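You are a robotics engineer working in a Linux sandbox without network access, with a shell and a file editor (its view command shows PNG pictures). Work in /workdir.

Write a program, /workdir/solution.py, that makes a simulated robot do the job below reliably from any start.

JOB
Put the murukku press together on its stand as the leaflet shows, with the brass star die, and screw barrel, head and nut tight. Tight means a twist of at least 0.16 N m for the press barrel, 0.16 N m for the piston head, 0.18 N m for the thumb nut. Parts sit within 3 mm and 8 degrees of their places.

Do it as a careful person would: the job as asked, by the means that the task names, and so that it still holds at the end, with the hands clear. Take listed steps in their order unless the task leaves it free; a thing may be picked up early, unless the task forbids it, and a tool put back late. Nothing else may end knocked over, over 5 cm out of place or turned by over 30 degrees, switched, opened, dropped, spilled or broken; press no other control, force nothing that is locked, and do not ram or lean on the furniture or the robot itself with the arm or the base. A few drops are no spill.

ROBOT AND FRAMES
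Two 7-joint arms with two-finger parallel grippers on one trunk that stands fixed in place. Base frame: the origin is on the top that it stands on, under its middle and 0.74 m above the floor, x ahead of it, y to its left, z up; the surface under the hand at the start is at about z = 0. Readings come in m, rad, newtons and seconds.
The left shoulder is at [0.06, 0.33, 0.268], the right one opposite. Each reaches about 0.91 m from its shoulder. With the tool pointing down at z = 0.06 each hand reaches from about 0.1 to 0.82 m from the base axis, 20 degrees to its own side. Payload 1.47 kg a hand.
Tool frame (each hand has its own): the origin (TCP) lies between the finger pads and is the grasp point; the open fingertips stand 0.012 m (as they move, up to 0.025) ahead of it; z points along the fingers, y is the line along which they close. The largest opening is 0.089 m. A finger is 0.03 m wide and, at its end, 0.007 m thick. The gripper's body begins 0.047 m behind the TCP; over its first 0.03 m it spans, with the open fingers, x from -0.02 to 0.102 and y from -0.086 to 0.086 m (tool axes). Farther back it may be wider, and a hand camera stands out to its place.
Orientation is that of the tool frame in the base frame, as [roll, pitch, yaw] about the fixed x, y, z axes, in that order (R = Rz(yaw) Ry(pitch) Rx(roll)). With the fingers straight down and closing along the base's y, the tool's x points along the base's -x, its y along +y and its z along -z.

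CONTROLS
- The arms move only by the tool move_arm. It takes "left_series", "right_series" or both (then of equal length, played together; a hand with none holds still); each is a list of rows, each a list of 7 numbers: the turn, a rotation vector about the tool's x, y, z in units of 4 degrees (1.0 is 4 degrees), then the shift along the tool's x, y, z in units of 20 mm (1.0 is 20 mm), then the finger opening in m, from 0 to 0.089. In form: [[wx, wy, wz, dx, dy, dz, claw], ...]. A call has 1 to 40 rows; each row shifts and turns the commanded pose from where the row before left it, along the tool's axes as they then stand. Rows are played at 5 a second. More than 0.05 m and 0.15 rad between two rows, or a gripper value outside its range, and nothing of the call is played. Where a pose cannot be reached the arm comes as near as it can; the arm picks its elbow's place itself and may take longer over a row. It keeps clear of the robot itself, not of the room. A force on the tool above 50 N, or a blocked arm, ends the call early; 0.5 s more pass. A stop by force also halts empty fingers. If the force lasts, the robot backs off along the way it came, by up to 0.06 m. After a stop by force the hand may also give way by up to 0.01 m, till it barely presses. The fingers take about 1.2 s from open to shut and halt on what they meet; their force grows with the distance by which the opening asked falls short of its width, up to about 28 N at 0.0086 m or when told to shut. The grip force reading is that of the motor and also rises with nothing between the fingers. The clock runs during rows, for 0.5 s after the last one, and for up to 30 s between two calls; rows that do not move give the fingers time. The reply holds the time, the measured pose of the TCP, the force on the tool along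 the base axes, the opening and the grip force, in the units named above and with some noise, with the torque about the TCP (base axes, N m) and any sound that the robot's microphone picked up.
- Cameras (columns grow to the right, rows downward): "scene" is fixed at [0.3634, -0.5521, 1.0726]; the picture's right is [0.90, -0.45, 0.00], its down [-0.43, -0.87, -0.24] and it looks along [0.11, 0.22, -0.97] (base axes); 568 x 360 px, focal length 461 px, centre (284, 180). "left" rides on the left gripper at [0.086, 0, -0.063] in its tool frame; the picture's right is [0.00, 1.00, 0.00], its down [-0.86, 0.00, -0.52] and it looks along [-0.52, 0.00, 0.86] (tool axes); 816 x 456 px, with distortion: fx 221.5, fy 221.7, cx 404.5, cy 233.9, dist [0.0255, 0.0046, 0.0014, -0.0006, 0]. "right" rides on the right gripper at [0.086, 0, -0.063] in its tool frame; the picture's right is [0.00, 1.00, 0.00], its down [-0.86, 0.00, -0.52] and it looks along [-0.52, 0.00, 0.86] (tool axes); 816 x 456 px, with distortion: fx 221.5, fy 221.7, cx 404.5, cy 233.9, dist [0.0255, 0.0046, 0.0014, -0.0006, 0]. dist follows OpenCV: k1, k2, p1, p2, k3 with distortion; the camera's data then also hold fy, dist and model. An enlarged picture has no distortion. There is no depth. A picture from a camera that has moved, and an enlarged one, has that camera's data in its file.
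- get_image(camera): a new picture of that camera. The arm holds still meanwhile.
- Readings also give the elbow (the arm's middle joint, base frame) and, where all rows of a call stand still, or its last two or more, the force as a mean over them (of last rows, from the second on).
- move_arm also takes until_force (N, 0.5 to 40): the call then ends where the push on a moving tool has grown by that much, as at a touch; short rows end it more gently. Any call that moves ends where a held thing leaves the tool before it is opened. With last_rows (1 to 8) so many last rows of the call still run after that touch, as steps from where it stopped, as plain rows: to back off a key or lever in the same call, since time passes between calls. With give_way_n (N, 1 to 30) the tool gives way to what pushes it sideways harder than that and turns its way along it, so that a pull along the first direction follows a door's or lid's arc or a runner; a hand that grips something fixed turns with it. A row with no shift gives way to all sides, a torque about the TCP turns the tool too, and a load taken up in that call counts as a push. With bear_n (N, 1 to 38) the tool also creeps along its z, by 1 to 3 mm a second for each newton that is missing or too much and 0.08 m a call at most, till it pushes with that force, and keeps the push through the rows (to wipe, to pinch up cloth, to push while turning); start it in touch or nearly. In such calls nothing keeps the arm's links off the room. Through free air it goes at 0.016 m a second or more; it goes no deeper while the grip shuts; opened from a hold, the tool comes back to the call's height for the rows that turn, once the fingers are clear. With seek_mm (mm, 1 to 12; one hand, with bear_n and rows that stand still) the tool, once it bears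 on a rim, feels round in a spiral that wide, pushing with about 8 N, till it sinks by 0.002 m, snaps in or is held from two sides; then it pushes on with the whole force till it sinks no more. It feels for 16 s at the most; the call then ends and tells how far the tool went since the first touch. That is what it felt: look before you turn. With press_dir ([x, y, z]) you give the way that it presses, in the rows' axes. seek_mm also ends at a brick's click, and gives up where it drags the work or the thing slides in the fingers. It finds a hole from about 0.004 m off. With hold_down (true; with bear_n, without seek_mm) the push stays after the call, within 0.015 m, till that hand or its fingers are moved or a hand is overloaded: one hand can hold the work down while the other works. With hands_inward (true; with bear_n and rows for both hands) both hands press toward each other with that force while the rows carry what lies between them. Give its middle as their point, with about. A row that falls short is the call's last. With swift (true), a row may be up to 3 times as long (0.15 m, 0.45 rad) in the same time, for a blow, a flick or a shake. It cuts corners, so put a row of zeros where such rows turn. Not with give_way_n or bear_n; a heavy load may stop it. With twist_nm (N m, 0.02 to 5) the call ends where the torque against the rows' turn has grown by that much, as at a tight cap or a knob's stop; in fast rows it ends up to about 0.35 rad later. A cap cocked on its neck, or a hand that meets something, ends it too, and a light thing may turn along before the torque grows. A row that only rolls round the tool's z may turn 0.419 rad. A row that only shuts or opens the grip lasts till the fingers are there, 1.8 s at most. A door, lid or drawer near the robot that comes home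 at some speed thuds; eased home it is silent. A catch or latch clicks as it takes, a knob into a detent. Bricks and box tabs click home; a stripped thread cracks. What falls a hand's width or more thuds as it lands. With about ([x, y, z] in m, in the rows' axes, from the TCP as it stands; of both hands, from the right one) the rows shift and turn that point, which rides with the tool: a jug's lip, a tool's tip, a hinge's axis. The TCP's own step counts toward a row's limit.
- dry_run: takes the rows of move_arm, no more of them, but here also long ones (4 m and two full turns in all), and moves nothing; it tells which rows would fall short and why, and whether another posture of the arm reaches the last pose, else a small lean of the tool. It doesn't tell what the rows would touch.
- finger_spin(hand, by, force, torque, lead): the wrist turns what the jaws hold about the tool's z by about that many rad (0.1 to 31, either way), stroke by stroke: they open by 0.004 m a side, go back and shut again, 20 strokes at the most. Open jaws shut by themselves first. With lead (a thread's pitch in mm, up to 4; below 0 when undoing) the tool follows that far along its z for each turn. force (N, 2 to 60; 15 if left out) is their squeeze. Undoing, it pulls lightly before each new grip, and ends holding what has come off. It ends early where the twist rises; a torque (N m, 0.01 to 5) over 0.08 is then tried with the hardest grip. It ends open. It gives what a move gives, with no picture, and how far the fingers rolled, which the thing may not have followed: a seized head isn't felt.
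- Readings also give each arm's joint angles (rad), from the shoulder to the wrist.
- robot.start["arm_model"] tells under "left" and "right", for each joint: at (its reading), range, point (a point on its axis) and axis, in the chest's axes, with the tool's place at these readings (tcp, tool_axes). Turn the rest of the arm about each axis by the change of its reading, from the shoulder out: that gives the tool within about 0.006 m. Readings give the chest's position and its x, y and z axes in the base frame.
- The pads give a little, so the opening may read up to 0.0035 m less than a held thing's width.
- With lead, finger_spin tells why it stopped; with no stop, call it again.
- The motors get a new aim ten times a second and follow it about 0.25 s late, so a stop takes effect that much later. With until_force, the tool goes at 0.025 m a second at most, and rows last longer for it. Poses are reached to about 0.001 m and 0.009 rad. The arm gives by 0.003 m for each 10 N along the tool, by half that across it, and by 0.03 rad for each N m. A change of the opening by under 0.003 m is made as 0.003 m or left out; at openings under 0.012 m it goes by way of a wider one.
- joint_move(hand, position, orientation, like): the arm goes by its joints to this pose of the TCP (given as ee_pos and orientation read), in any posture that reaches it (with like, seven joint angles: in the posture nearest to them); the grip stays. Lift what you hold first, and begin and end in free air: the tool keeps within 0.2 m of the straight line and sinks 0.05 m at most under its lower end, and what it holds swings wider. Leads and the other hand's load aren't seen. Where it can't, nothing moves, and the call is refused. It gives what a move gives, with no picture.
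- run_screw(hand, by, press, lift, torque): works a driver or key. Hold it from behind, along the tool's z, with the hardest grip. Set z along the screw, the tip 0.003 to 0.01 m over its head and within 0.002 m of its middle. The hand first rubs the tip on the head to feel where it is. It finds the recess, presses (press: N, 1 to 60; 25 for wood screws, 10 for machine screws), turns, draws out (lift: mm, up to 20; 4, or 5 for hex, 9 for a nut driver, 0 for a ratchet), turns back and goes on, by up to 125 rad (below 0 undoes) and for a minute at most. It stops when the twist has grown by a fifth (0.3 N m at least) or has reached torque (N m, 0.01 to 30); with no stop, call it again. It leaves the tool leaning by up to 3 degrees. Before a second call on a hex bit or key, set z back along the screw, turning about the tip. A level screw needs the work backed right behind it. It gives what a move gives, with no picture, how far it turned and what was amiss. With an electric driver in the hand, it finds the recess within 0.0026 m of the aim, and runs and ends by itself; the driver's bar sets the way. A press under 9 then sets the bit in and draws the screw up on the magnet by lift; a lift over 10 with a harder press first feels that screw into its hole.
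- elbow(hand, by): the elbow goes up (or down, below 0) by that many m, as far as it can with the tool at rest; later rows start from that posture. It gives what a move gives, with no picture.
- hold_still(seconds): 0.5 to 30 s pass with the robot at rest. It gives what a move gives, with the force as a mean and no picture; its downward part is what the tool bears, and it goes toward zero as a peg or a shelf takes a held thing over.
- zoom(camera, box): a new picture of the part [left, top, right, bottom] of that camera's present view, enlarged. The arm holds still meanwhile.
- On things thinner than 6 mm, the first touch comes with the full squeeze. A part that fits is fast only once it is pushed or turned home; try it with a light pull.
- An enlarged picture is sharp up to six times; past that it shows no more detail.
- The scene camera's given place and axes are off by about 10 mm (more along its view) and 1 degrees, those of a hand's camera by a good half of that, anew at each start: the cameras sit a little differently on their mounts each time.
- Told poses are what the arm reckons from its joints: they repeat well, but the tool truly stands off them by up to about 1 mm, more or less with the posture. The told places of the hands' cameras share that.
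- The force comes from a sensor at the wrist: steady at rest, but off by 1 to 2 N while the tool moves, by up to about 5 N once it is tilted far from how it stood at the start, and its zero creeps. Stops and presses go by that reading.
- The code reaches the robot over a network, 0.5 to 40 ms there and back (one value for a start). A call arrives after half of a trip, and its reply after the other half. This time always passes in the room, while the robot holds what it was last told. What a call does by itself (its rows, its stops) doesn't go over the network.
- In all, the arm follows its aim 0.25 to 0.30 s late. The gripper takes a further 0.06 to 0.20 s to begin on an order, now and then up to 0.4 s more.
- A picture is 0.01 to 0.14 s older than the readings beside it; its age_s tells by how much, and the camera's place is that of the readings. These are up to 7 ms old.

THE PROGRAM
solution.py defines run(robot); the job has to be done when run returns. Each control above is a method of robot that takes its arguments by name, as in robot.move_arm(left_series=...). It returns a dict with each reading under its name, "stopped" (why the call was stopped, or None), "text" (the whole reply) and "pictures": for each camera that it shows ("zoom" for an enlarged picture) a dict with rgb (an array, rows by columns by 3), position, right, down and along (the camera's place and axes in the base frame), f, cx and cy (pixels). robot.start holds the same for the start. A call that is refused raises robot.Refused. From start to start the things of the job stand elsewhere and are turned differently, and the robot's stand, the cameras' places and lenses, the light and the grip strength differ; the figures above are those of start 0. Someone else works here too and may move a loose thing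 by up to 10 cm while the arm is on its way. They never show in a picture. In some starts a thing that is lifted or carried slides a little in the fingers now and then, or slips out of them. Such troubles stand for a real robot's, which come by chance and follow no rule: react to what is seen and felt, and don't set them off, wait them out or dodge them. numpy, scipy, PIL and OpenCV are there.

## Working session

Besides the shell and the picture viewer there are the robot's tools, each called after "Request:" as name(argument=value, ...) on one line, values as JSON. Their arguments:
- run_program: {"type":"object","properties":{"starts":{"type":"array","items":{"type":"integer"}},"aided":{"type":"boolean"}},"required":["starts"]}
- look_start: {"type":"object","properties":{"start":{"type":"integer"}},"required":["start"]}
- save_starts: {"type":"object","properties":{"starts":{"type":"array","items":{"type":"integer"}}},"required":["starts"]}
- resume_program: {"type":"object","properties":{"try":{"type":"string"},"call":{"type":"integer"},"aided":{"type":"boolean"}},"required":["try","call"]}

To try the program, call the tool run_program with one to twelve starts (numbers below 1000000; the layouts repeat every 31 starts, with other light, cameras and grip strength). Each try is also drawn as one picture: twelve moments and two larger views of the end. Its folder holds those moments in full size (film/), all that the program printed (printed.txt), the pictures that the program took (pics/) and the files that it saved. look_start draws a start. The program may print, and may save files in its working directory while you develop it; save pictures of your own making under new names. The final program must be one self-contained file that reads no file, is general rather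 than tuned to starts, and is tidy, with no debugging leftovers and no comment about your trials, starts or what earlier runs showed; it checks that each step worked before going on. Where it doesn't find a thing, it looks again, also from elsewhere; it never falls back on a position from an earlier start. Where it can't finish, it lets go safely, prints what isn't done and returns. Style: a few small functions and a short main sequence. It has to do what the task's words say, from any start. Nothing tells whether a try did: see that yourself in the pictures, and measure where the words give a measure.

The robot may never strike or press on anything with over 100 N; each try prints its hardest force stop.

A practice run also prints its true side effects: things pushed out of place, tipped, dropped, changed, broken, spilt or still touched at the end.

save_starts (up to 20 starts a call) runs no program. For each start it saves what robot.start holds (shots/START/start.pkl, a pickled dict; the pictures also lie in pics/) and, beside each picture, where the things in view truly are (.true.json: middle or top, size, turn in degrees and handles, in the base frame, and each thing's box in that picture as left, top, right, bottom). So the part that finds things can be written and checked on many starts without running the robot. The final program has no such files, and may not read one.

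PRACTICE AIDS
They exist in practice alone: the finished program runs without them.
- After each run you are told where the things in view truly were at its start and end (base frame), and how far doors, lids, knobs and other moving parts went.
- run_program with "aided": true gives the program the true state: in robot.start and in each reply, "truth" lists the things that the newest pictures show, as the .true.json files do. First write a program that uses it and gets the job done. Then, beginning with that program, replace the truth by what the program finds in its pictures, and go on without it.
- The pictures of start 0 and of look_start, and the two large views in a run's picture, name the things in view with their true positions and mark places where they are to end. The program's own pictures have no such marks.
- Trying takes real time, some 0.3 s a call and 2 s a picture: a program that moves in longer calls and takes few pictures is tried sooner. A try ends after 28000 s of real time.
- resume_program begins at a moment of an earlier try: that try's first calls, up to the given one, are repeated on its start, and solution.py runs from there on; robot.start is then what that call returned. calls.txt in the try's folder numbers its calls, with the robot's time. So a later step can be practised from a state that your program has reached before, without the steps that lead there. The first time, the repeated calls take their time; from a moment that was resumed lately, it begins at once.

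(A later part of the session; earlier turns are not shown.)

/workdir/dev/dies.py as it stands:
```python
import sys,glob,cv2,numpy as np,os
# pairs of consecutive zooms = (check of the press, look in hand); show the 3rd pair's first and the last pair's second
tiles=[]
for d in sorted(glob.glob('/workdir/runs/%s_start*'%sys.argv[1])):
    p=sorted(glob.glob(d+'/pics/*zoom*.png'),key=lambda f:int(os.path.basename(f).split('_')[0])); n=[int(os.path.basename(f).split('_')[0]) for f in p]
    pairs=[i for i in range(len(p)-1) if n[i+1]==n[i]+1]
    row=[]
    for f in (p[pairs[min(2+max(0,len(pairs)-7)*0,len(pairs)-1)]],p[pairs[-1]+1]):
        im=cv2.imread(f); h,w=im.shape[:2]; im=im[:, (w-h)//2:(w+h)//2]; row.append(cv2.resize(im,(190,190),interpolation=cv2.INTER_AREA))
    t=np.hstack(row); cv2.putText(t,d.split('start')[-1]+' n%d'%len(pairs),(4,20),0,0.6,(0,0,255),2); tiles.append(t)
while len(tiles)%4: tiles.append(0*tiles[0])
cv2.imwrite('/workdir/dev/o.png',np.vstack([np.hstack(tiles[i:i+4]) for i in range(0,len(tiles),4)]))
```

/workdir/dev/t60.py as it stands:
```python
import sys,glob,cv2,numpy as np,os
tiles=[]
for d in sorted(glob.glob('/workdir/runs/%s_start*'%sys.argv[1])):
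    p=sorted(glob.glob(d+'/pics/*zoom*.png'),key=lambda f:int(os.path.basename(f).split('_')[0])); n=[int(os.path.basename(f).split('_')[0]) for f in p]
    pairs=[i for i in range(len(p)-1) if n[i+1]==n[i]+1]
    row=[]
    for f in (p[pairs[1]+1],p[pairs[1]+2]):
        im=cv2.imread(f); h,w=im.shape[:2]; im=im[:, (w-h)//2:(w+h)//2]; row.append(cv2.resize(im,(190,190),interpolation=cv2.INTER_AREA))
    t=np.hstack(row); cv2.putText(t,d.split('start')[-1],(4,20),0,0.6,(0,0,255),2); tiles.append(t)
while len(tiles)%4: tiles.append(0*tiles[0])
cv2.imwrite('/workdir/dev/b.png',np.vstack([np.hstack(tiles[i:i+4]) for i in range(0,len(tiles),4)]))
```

Request:
run_program(starts=[284,293,299,263,264,265,266,267,269,270,271,272])

```text
start 284: the program ran to its end; ended at 1705 s after 1020 calls; force stops 0; side effects: none; picture: runs/071_start284/film.png
truly, at the start (base frame, m): press stand middle [0.277, -0.088, 0.011], turned 77.0 degrees; die ring middle [0.409, 0.215, 0.02], turned -117.0 degrees; star die middle [0.261, 0.24, 0.022], turned -86.0 degrees; crank middle [0.337, -0.444, 0.035], turned 127.0 degrees; washer middle [0.212, -0.432, 0.023], turned -90.0 degrees; press barrel middle [0.337, 0.347, 0.037], turned -119.0 degrees; piston head middle [0.263, -0.289, 0.04], turned 18.0 degrees; thumb nut middle [0.315, -0.53, 0.007], turned 41.0 degrees; murukku press leaflet middle [0.525, -0.117, 0.133], turned -92.0 degrees; crank board middle [0.267, -0.372, 0.011], turned -90.0 degrees; ribbon die middle [0.266, 0.16, 0.022], turned -86.0 degrees; die board middle [0.311, 0.243, 0.011], turned -86.0 degrees
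truly, at the end (base frame, m): press stand middle [0.281, -0.088, 0.011], turned 71.0 degrees; die ring middle [0.28, -0.088, 0.025], turned -26.0 degrees; star die middle [0.279, -0.089, 0.021], turned 28.0 degrees; crank middle [0.287, -0.057, 0.165], turned 77.0 degrees; washer middle [0.279, -0.088, 0.155], turned 140.0 degrees; press barrel middle [0.28, -0.088, 0.07], turned -87.0 degrees; piston head middle [0.28, -0.088, 0.1], turned 169.0 degrees; thumb nut middle [0.28, -0.088, 0.164], turned -96.0 degrees
Setback: the left arm was stopped: stopped in row 6 (left hand): the held thing left the tool; the commanded pose is now the measured one.
Setback: the right arm was stopped: stopped in row 5 (right hand): the held thing left the tool; the commanded pose is now the measured one.
Setback: the right arm was stopped: stopped in row 4 (right hand): the held thing left the tool; the commanded pose is now the measured one.
Setback: the fingers have missed the nut.
The press is put together and tight.

start 293: the program ran to its end; ended at 1298 s after 739 calls; force stops 0; side effects: none; picture: runs/071_start293/film.png
truly, at the start (base frame, m): press stand middle [0.2, -0.046, 0.011], turned -175.0 degrees; die ring middle [0.285, 0.203, 0.018], turned -47.0 degrees; star die middle [0.193, 0.331, 0.022], turned -87.0 degrees; crank middle [0.366, -0.402, 0.035], turned 120.0 degrees; washer middle [0.228, -0.364, 0.023], turned -92.0 degrees; press barrel middle [0.3, 0.414, 0.037], turned -124.0 degrees; piston head middle [0.363, -0.229, 0.038], turned 96.0 degrees; thumb nut middle [0.292, -0.432, 0.007], turned -91.0 degrees; murukku press leaflet middle [0.518, 0.097, 0.133], turned -84.0 degrees; crank board middle [0.285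, -0.305, 0.011], turned -92.0 degrees; ribbon die middle [0.197, 0.251, 0.022], turned -87.0 degrees; die board middle [0.243, 0.333, 0.011], turned -87.0 degrees
truly, at the end (base frame, m): press stand middle [0.202, -0.046, 0.011], turned -180.0 degrees; die ring middle [0.202, -0.047, 0.025], turned 22.0 degrees; star die middle [0.2, -0.047, 0.021], turned -2.0 degrees; crank middle [0.2, -0.015, 0.165], turned 92.0 degrees; washer middle [0.201, -0.047, 0.155], turned 59.0 degrees; press barrel middle [0.202, -0.047, 0.07], turned 45.0 degrees; piston head middle [0.202, -0.047, 0.1], turned -176.0 degrees; thumb nut middle [0.202, -0.047, 0.164], turned -21.0 degrees
The press is put together and tight.

start 299: the program ran to its end; ended at 1448 s after 929 calls; force stops 0; side effects: none; picture: runs/071_start299/film.png
truly, at the start (base frame, m): press stand middle [0.314, 0.121, 0.011], turned 150.0 degrees; die ring middle [0.515, 0.338, 0.02], turned 141.0 degrees; star die middle [0.519, 0.425, 0.022], turned -163.0 degrees; crank middle [0.13, -0.084, 0.035], turned -144.0 degrees; washer middle [0.081, -0.066, 0.023], turned -135.0 degrees; press barrel middle [0.629, 0.342, 0.037], turned -21.0 degrees; piston head middle [0.264, -0.068, 0.04], turned -153.0 degrees; thumb nut middle [0.127, -0.183, 0.019], turned -105.0 degrees; murukku press leaflet middle [0.534, -0.01, 0.133], turned -135.0 degrees; ribbon die middle [0.443, 0.401, 0.022], turned -163.0 degrees; die board middle [0.534, 0.378, 0.011], turned -163.0 degrees; sev die middle [0.596, 0.449, 0.022], turned -163.0 degrees
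truly, at the end (base frame, m): press stand middle [0.314, 0.119, 0.011], turned 145.0 degrees; die ring middle [0.313, 0.118, 0.025], turned -128.0 degrees; star die middle [0.313, 0.118, 0.021], turned -88.0 degrees; crank middle [0.283, 0.107, 0.165], turned -160.0 degrees; washer middle [0.314, 0.118, 0.155], turned -103.0 degrees; press barrel middle [0.313, 0.118, 0.07], turned 147.0 degrees; piston head middle [0.313, 0.118, 0.1], turned 22.0 degrees; thumb nut middle [0.313, 0.118, 0.164], turned -32.0 degrees
Setback: the fingers have missed the ring.
Setback: the left arm has met something.
Setback: the right arm was stopped: stopped in row 3 (right hand): the arm was blocked (upper arm on something outside); the commanded pose is now the measured one.
Setback: the right arm was stopped: stopped in row 2 (right hand): the arm was blocked (upper arm on something outside); the commanded pose is now the measured one.
The press is put together and tight.

start 263: the program ran to its end; ended at 651 s after 384 calls; force stops 0; side effects: none; picture: runs/071_start263/film.png
truly, at the start (base frame, m): press stand middle [0.176, -0.03, 0.011], turned 25.0 degrees; die ring middle [0.311, 0.315, 0.02], turned 112.0 degrees; star die middle [0.232, 0.324, 0.022], turned -95.0 degrees; crank middle [0.218, -0.222, 0.035], turned 4.0 degrees; washer middle [0.254, -0.343, 0.023], turned -90.0 degrees; press barrel middle [0.373, 0.405, 0.037], turned 158.0 degrees; piston head middle [0.399, -0.266, 0.04], turned 173.0 degrees; thumb nut middle [0.28, -0.387, 0.019], turned 29.0 degrees; murukku press leaflet middle [0.539, 0.025, 0.133], turned -89.0 degrees; crank board middle [0.309, -0.283, 0.011], turned -90.0 degrees; ribbon die middle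 [0.226, 0.244, 0.022], turned -95.0 degrees; die board middle [0.282, 0.32, 0.011], turned -95.0 degrees
truly, at the end (base frame, m): press stand middle [0.176, -0.03, 0.011], turned 25.0 degrees; die ring middle [0.176, -0.031, 0.025], turned 69.0 degrees; star die middle [0.176, -0.031, 0.021], turned -102.0 degrees; crank middle [0.218, -0.222, 0.035], turned 4.0 degrees; washer middle [0.254, -0.343, 0.023], turned -90.0 degrees; press barrel middle [0.649, 0.253, 0.025], turned 174.0 degrees; piston head middle [0.399, -0.266, 0.04], turned 173.0 degrees; thumb nut middle [0.28, -0.387, 0.019], turned 29.0 degrees
Setback: the left arm was stopped: stopped in row 7 (left hand): the held thing left the tool; the commanded pose is now the measured one.
Setback: the barrel is out of reach.
Setback: the barrel is out of reach.
Setback: the barrel is out of reach.
Setback: the barrel is out of reach.
Setback: the barrel is out of reach.
Setback: the barrel is out of reach.
Setback: the barrel is out of reach.
Setback: the barrel is out of reach.
Setback: the barrel is out of reach.
Setback: the barrel is out of reach.
Setback: the barrel is out of reach.
Setback: the barrel is out of reach.
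Not done: barrel screwed in, head screwed on, crank on the square, washer on the stud, nut screwed on

start 264: the program ran to its end; ended at 1500 s after 863 calls; force stops 0; side effects: none; picture: runs/071_start264/film.png
truly, at the start (base frame, m): press stand middle [0.182, -0.019, 0.011], turned 108.0 degrees; die ring middle [0.321, 0.182, 0.019], turned -135.0 degrees; star die middle [0.208, 0.293, 0.022], turned -80.0 degrees; crank middle [0.336, -0.31, 0.035], turned -10.0 degrees; washer middle [0.261, -0.367, 0.023], turned -85.0 degrees; press barrel middle [0.327, 0.374, 0.037], turned -73.0 degrees; piston head middle [0.249, -0.114, 0.028], turned -21.0 degrees; thumb nut middle [0.347, -0.424, 0.007], turned 17.0 degrees; murukku press leaflet middle [0.547, 0.024, 0.133], turned -89.0 degrees; crank board middle [0.311, -0.302, 0.011], turned -85.0 degrees; ribbon die middle [0.222, 0.214, 0.022], turned -80.0 degrees; die board middle [0.257, 0.302, 0.011], turned -80.0 degrees
truly, at the end (base frame, m): press stand middle [0.185, -0.023, 0.011], turned 100.0 degrees; die ring middle [0.185, -0.022, 0.025], turned -147.0 degrees; crank middle [0.217, -0.021, 0.165], turned 2.0 degrees; washer middle [0.185, -0.021, 0.155], turned 23.0 degrees; press barrel middle [0.185, -0.022, 0.07], turned 92.0 degrees; piston head middle [0.185, -0.022, 0.1], turned 5.0 degrees; thumb nut middle [0.185, -0.022, 0.164], turned -28.0 degrees
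Setback: the left arm was stopped: stopped in row 5 (left hand): the held thing left the tool; the commanded pose is now the measured one.
The press is put together and tight.

start 265: the program ran to its end; ended at 1202 s after 708 calls; force stops 0; side effects: none; picture: runs/071_start265/film.png
truly, at the start (base frame, m): press stand middle [0.325, 0.23, 0.011], turned 52.0 degrees; die ring middle [0.346, 0.382, 0.02], turned -88.0 degrees; star die middle [0.253, 0.475, 0.022], turned -88.0 degrees; crank middle [0.358, -0.289, 0.023], turned 146.0 degrees; washer middle [0.297, -0.209, 0.023], turned -91.0 degrees; press barrel middle [0.35, 0.559, 0.037], turned -96.0 degrees; piston head middle [0.276, -0.091, 0.038], turned 168.0 degrees; thumb nut middle [0.373, -0.154, 0.019], turned 40.0 degrees; crank board middle [0.354, -0.151, 0.011], turned -91.0 degrees; die board middle [0.303, 0.477, 0.011], turned -88.0 degrees; murukku press leaflet middle [0.59, 0.181, 0.133], turned -93.0 degrees; ribbon die middle [0.255, 0.395, 0.022], turned -88.0 degrees; sev die middle [0.25, 0.555, 0.022], turned -88.0 degrees
truly, at the end (base frame, m): press stand middle [0.328, 0.232, 0.011], turned 49.0 degrees; die ring middle [0.328, 0.233, 0.025], turned -178.0 degrees; crank middle [0.339, 0.203, 0.165], turned -70.0 degrees; washer middle [0.329, 0.233, 0.155], turned -105.0 degrees; press barrel middle [0.328, 0.233, 0.07], turned 61.0 degrees; piston head middle [0.328, 0.233, 0.1], turned -157.0 degrees; thumb nut middle [0.328, 0.233, 0.164], turned -1.0 degrees
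The press is put together and tight.

start 266: the program ran to its end; ended at 1552 s after 971 calls; force stops 0; side effects: none; picture: runs/071_start266/film.png
truly, at the start (base frame, m): press stand middle [0.296, 0.214, 0.011], turned -162.0 degrees; die ring middle [0.459, 0.483, 0.02], turned -139.0 degrees; star die middle [0.31, 0.473, 0.022], turned -91.0 degrees; crank middle [0.305, -0.053, 0.035], turned -29.0 degrees; washer middle [0.299, -0.189, 0.023], turned -95.0 degrees; press barrel middle [0.435, 0.567, 0.037], turned -159.0 degrees; piston head middle [0.44, -0.029, 0.038], turned 97.0 degrees; thumb nut middle [0.368, -0.242, 0.019], turned 13.0 degrees; murukku press leaflet middle [0.587, 0.158, 0.133], turned -91.0 degrees; crank board middle [0.358, -0.134, 0.011], turned -95.0 degrees; ribbon die middle [0.31, 0.393, 0.022], turned -91.0 degrees; die board middle [0.36, 0.473, 0.011], turned -91.0 degrees; sev die middle [0.311, 0.553, 0.022], turned -91.0 degrees
truly, at the end (base frame, m): press stand middle [0.298, 0.213, 0.011], turned -166.0 degrees; die ring middle [0.297, 0.214, 0.025], turned 12.0 degrees; star die middle [0.297, 0.213, 0.021], turned 43.0 degrees; crank middle [0.325, 0.198, 0.165], turned -29.0 degrees; washer middle [0.297, 0.215, 0.155], turned 91.0 degrees; press barrel middle [0.297, 0.214, 0.07], turned -11.0 degrees; piston head middle [0.297, 0.214, 0.1], turned -26.0 degrees; thumb nut middle [0.297, 0.214, 0.164], turned -85.0 degrees
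Setback: the fingers have missed the nut.
Setback: the fingers have missed the nut.
The press is put together and tight.

start 267: the program ran to its end; ended at 1265 s after 727 calls; force stops 0; side effects: none; picture: runs/071_start267/film.png
truly, at the start (base frame, m): press stand middle [0.484, -0.339, 0.011], turned -157.0 degrees; die ring middle [0.357, -0.128, 0.02], turned -10.0 degrees; star die middle [0.219, -0.142, 0.022], turned -29.0 degrees; crank middle [0.565, -0.473, 0.035], turned -1.0 degrees; washer middle [0.704, -0.543, 0.023], turned -44.0 degrees; press barrel middle [0.251, -0.019, 0.037], turned -67.0 degrees; piston head middle [0.836, -0.492, 0.03], turned -50.0 degrees; thumb nut middle [0.713, -0.464, 0.019], turned -63.0 degrees; ribbon die middle [0.289, -0.181, 0.022], turned -29.0 degrees; die board middle [0.243, -0.099, 0.011], turned -29.0 degrees; murukku press leaflet middle [0.667, -0.104, 0.133], turned -46.0 degrees; sev die middle [0.149, -0.103, 0.022], turned -29.0 degrees
truly, at the end (base frame, m): press stand middle [0.487, -0.342, 0.011], turned -162.0 degrees; die ring middle [0.486, -0.343, 0.025], turned 108.0 degrees; star die middle [0.485, -0.342, 0.021], turned 75.0 degrees; crank middle [0.486, -0.311, 0.165], turned 90.0 degrees; washer middle [0.485, -0.343, 0.155], turned 1.0 degrees; press barrel middle [0.486, -0.343, 0.07], turned 35.0 degrees; piston head middle [0.486, -0.343, 0.1], turned 93.0 degrees; thumb nut middle [0.486, -0.343, 0.164], turned 54.0 degrees
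The press is put together and tight.

start 269: the program ran to its end; ended at 1333 s after 760 calls; force stops 0; side effects: none; picture: runs/071_start269/film.png
truly, at the start (base frame, m): press stand middle [0.41, -0.227, 0.011], turned -98.0 degrees; die ring middle [0.313, -0.047, 0.02], turned -43.0 degrees; star die middle [0.173, -0.011, 0.022], turned -45.0 degrees; crank middle [0.727, -0.477, 0.035], turned 62.0 degrees; washer middle [0.63, -0.49, 0.023], turned -51.0 degrees; press barrel middle [0.273, 0.099, 0.037], turned -109.0 degrees; piston head middle [0.534, -0.374, 0.04], turned -24.0 degrees; thumb nut middle [0.692, -0.379, 0.019], turned 21.0 degrees; murukku press leaflet middle [0.584, -0.029, 0.133], turned -46.0 degrees; crank board middle [0.635, -0.408, 0.011], turned -51.0 degrees; ribbon die middle [0.23, -0.067, 0.022], turned -45.0 degrees; die board middle [0.209, 0.025, 0.011], turned -45.0 degrees; sev die middle [0.117, 0.046, 0.022], turned -45.0 degrees
truly, at the end (base frame, m): press stand middle [0.412, -0.225, 0.011], turned -102.0 degrees; die ring middle [0.411, -0.225, 0.025], turned 2.0 degrees; star die middle [0.411, -0.224, 0.021], turned -38.0 degrees; crank middle [0.402, -0.194, 0.165], turned 108.0 degrees; washer middle [0.411, -0.225, 0.155], turned 22.0 degrees; press barrel middle [0.411, -0.225, 0.07], turned -110.0 degrees; piston head middle [0.411, -0.225, 0.1], turned 110.0 degrees; thumb nut middle [0.411, -0.225, 0.164], turned 70.0 degrees
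Setback: the right arm was stopped: stopped in row 5 (right hand): the held thing left the tool; the commanded pose is now the measured one.
Setback: the right arm was stopped: stopped in row 7 (right hand): the held thing left the tool; the commanded pose is now the measured one.
Setback: the crank has been moved.
The press is put together and tight.

start 270: the program ran to its end; ended at 1409 s after 798 calls; force stops 0; side effects: none; picture: runs/071_start270/film.png
truly, at the start (base frame, m): press stand middle [0.191, -0.025, 0.011], turned 115.0 degrees; die ring middle [0.355, 0.268, 0.02], turned -36.0 degrees; star die middle [0.206, 0.276, 0.022], turned -89.0 degrees; press barrel middle [0.29, 0.379, 0.037], turned -119.0 degrees; piston head middle [0.327, -0.22, 0.03], turned 17.0 degrees; thumb nut middle [0.186, -0.321, 0.019], turned 168.0 degrees; murukku press leaflet middle [0.494, -0.061, 0.133], turned -91.0 degrees; crank board middle [0.265, -0.33, 0.011], turned -90.0 degrees; ribbon die middle [0.208, 0.196, 0.022], turned -89.0 degrees; die board middle [0.256, 0.277, 0.011], turned -89.0 degrees
truly, at the end (base frame, m): press stand middle [0.19, -0.022, 0.011], turned 107.0 degrees; die ring middle [0.191, -0.021, 0.025], turned -17.0 degrees; crank middle [0.216, -0.041, 0.165], turned -40.0 degrees; press barrel middle [0.191, -0.021, 0.07], turned -37.0 degrees; piston head middle [0.191, -0.021, 0.1], turned -39.0 degrees; thumb nut middle [0.191, -0.021, 0.164], turned 167.0 degrees
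Setback: the fingers have missed the nut.
The press is put together and tight.

start 271: the program ran to its end; ended at 1626 s after 1001 calls; force stops 0; side effects: none; picture: runs/071_start271/film.png
truly, at the start (base frame, m): press stand middle [0.175, -0.019, 0.011], turned -116.0 degrees; die ring middle [0.314, 0.272, 0.02], turned -59.0 degrees; star die middle [0.232, 0.311, 0.022], turned -92.0 degrees; crank middle [0.25, -0.219, 0.035], turned 19.0 degrees; washer middle [0.241, -0.341, 0.023], turned -88.0 degrees; press barrel middle [0.348, 0.426, 0.037], turned -125.0 degrees; piston head middle [0.325, -0.303, 0.04], turned 71.0 degrees; thumb nut middle [0.315, -0.398, 0.012], turned 23.0 degrees; murukku press leaflet middle [0.536, -0.04, 0.133], turned -86.0 degrees; crank board middle [0.294, -0.279, 0.011], turned -88.0 degrees; ribbon die middle [0.23, 0.231, 0.022], turned -92.0 degrees
truly, at the end (base frame, m): press stand middle [0.176, -0.02, 0.011], turned -123.0 degrees; die ring middle [0.176, -0.02, 0.025], turned -84.0 degrees; crank middle [0.173, 0.012, 0.165], turned 93.0 degrees; washer middle [0.175, -0.02, 0.155], turned -31.0 degrees; press barrel middle [0.176, -0.02, 0.07], turned -140.0 degrees; piston head middle [0.176, -0.02, 0.1], turned 96.0 degrees; thumb nut middle [0.176, -0.02, 0.164], turned 64.0 degrees
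Setback: the fingers have missed the nut.
The press is put together and tight.

start 272: the program ran to its end; ended at 1356 s after 810 calls; force stops 0; side effects: none; picture: runs/071_start272/film.png
truly, at the start (base frame, m): press stand middle [0.401, 0.203, 0.011], turned 13.0 degrees; die ring middle [0.45, 0.405, 0.018], turned -159.0 degrees; star die middle [0.365, 0.536, 0.022], turned -88.0 degrees; crank middle [0.337, -0.202, 0.031], turned -100.0 degrees; washer middle [0.322, -0.13, 0.023], turned -96.0 degrees; press barrel middle [0.512, 0.59, 0.037], turned 159.0 degrees; piston head middle [0.405, -0.203, 0.03], turned -87.0 degrees; thumb nut middle [0.376, -0.123, 0.019], turned -117.0 degrees; crank board middle [0.383, -0.076, 0.011], turned -96.0 degrees; ribbon die middle [0.367, 0.456, 0.022], turned -88.0 degrees; die board middle [0.415, 0.537, 0.011], turned -88.0 degrees; murukku press leaflet middle [0.634, 0.274, 0.133], turned -91.0 degrees; sev die middle [0.363, 0.616, 0.022], turned -88.0 degrees
truly, at the end (base frame, m): press stand middle [0.405, 0.203, 0.011], turned 10.0 degrees; die ring middle [0.406, 0.204, 0.025], turned 48.0 degrees; star die middle [0.406, 0.203, 0.021], turned 78.0 degrees; crank middle [0.43, 0.183, 0.165], turned -40.0 degrees; washer middle [0.406, 0.205, 0.155], turned -131.0 degrees; press barrel middle [0.406, 0.204, 0.07], turned -3.0 degrees; piston head middle [0.406, 0.204, 0.1], turned 52.0 degrees; thumb nut middle [0.406, 0.204, 0.164], turned 85.0 degrees
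Setback: the fingers have missed the nut.
The press is put together and tight.
```

```bash
cd /workdir; cmp solution.py dev/final_071.py && echo same; wc -l solution.py; cd dev; timeout 120 python t60.py 071; timeout 120 python dies.py 071; ls -la b.png o.png
```

```text
same
2169 solution.py
-rw-r--r-- 1 agent agent 1131344 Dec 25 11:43 b.png
-rw-r--r-- 1 agent agent 1195103 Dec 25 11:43 o.png
```

View /workdir/runs/071_start263/film.png

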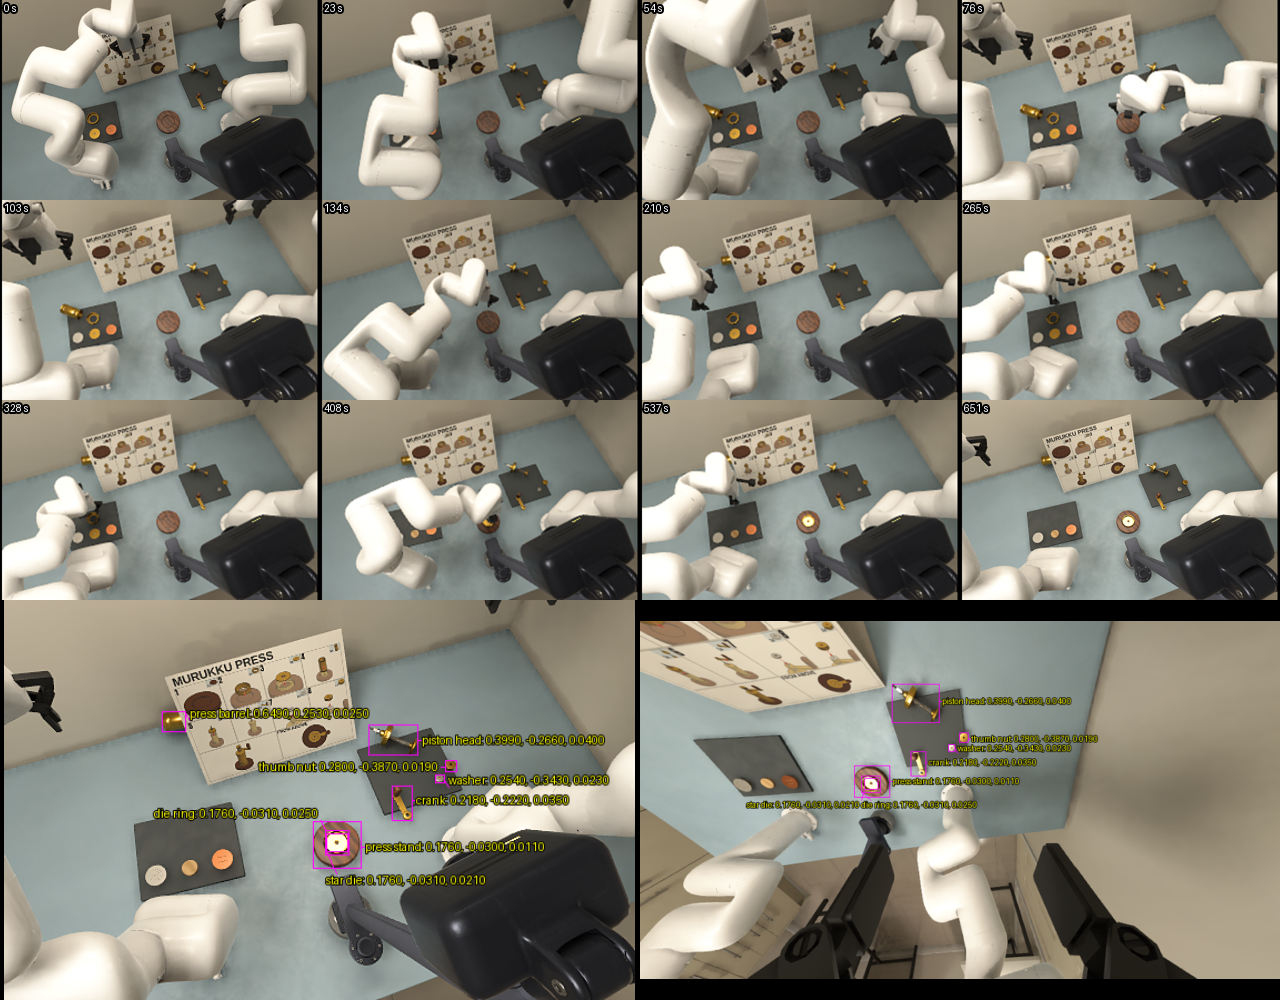

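View /workdir/dev/b.png

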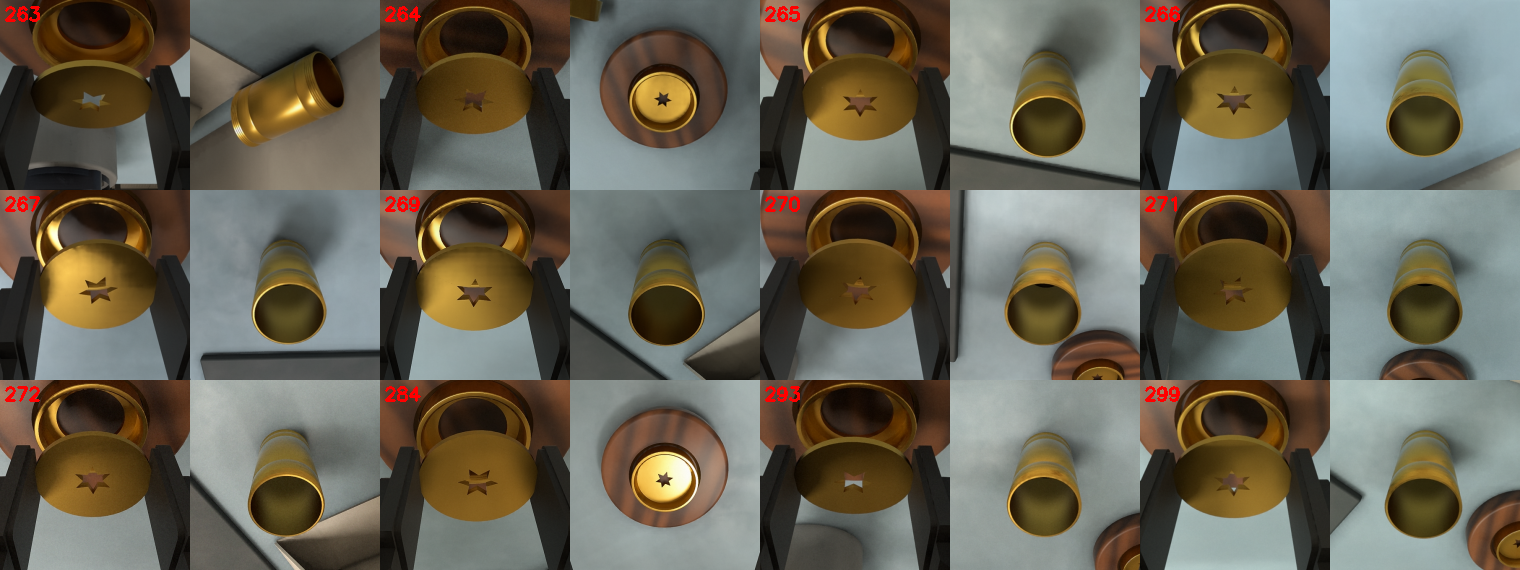

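View /workdir/dev/o.png

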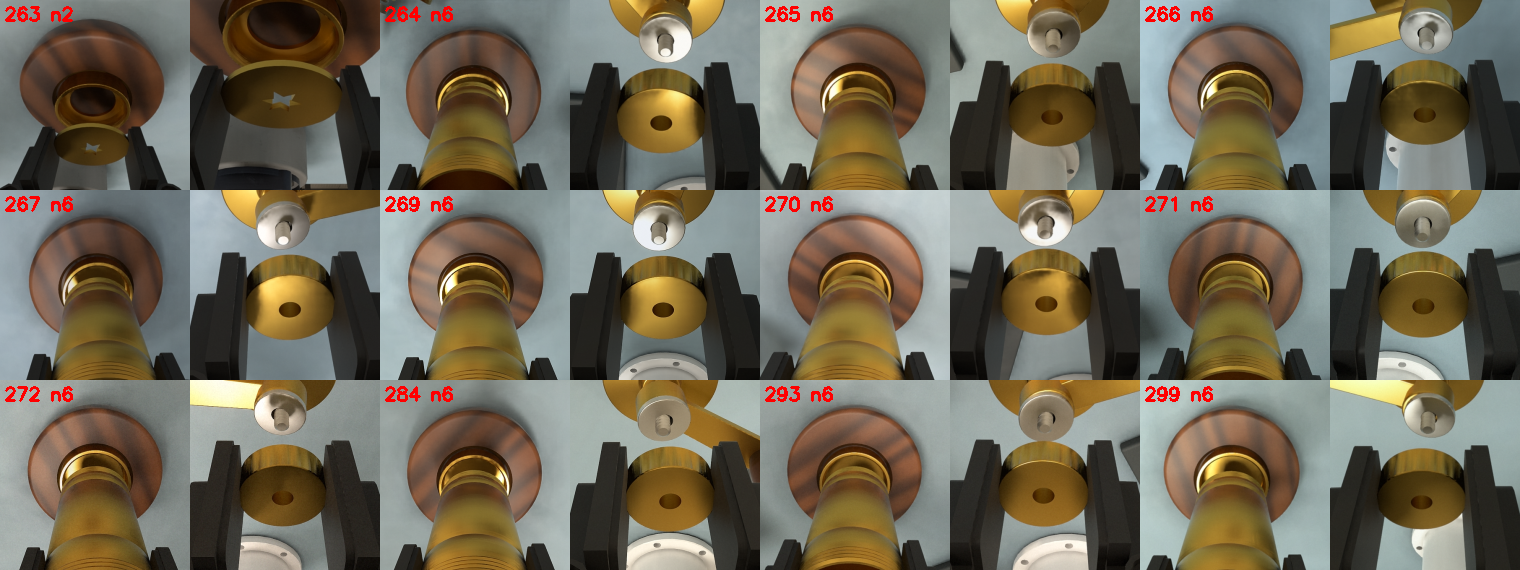

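```bash
cd /workdir; cat runs/071_start263/printed.txt | cut -c1-250 | head -40; echo ------; cat runs/071_start299/printed.txt | cut -c1-250 | head -40; echo; grep -n -i -E "blocked|met something" runs/071_start299/calls.txt | cut -c1-300 | head; cat dev/t60.py | head -30; cat dev/dies.py | head -30
```

```text
Setback: the left arm was stopped: stopped in row 7 (left hand): the held thing left the tool; the commanded pose is now the measured one.
Setback: the barrel is out of reach.
Setback: the barrel is out of reach.
Setback: the barrel is out of reach.
Setback: the barrel is out of reach.
Setback: the barrel is out of reach.
Setback: the barrel is out of reach.
Setback: the barrel is out of reach.
Setback: the barrel is out of reach.
Setback: the barrel is out of reach.
Setback: the barrel is out of reach.
Setback: the barrel is out of reach.
Setback: the barrel is out of reach.
Not done: barrel screwed in, head screwed on, crank on the square, washer on the stud, nut screwed on
------
Setback: the fingers have missed the ring.
Setback: the left arm has met something.
Setback: the right arm was stopped: stopped in row 3 (right hand): the arm was blocked (upper arm on something outside); the commanded pose is now the measured one.
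Setback: the right arm was stopped: stopped in row 2 (right hand): the arm was blocked (upper arm on something outside); the commanded pose is now the measured one.
The press is put together and tight.

import sys,glob,cv2,numpy as np,os
tiles=[]
for d in sorted(glob.glob('/workdir/runs/%s_start*'%sys.argv[1])):
    p=sorted(glob.glob(d+'/pics/*zoom*.png'),key=lambda f:int(os.path.basename(f).split('_')[0])); n=[int(os.path.basename(f).split('_')[0]) for f in p]
    pairs=[i for i in range(len(p)-1) if n[i+1]==n[i]+1]
    row=[]
    for f in (p[pairs[1]+1],p[pairs[1]+2]):
        im=cv2.imread(f); h,w=im.shape[:2]; im=im[:, (w-h)//2:(w+h)//2]; row.append(cv2.resize(im,(190,190),interpolation=cv2.INTER_AREA))
    t=np.hstack(row); cv2.putText(t,d.split('start')[-1],(4,20),0,0.6,(0,0,255),2); tiles.append(t)
while len(tiles)%4: tiles.append(0*tiles[0])
cv2.imwrite('/workdir/dev/b.png',np.vstack([np.hstack(tiles[i:i+4]) for i in range(0,len(tiles),4)]))
import sys,glob,cv2,numpy as np,os
# pairs of consecutive zooms = (check of the press, look in hand); show the 3rd pair's first and the last pair's second
tiles=[]
for d in sorted(glob.glob('/workdir/runs/%s_start*'%sys.argv[1])):
    p=sorted(glob.glob(d+'/pics/*zoom*.png'),key=lambda f:int(os.path.basename(f).split('_')[0])); n=[int(os.path.basename(f).split('_')[0]) for f in p]
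    pairs=[i for i in range(len(p)-1) if n[i+1]==n[i]+1]
    row=[]
    for f in (p[pairs[min(2+max(0,len(pairs)-7)*0,len(pairs)-1)]],p[pairs[-1]+1]):
        im=cv2.imread(f); h,w=im.shape[:2]; im=im[:, (w-h)//2:(w+h)//2]; row.append(cv2.resize(im,(190,190),interpolation=cv2.INTER_AREA))
    t=np.hstack(row); cv2.putText(t,d.split('start')[-1]+' n%d'%len(pairs),(4,20),0,0.6,(0,0,255),2); tiles.append(t)
while len(tiles)%4: tiles.append(0*tiles[0])
cv2.imwrite('/workdir/dev/o.png',np.vstack([np.hstack(tiles[i:i+4]) for i in range(0,len(tiles),4)]))
```

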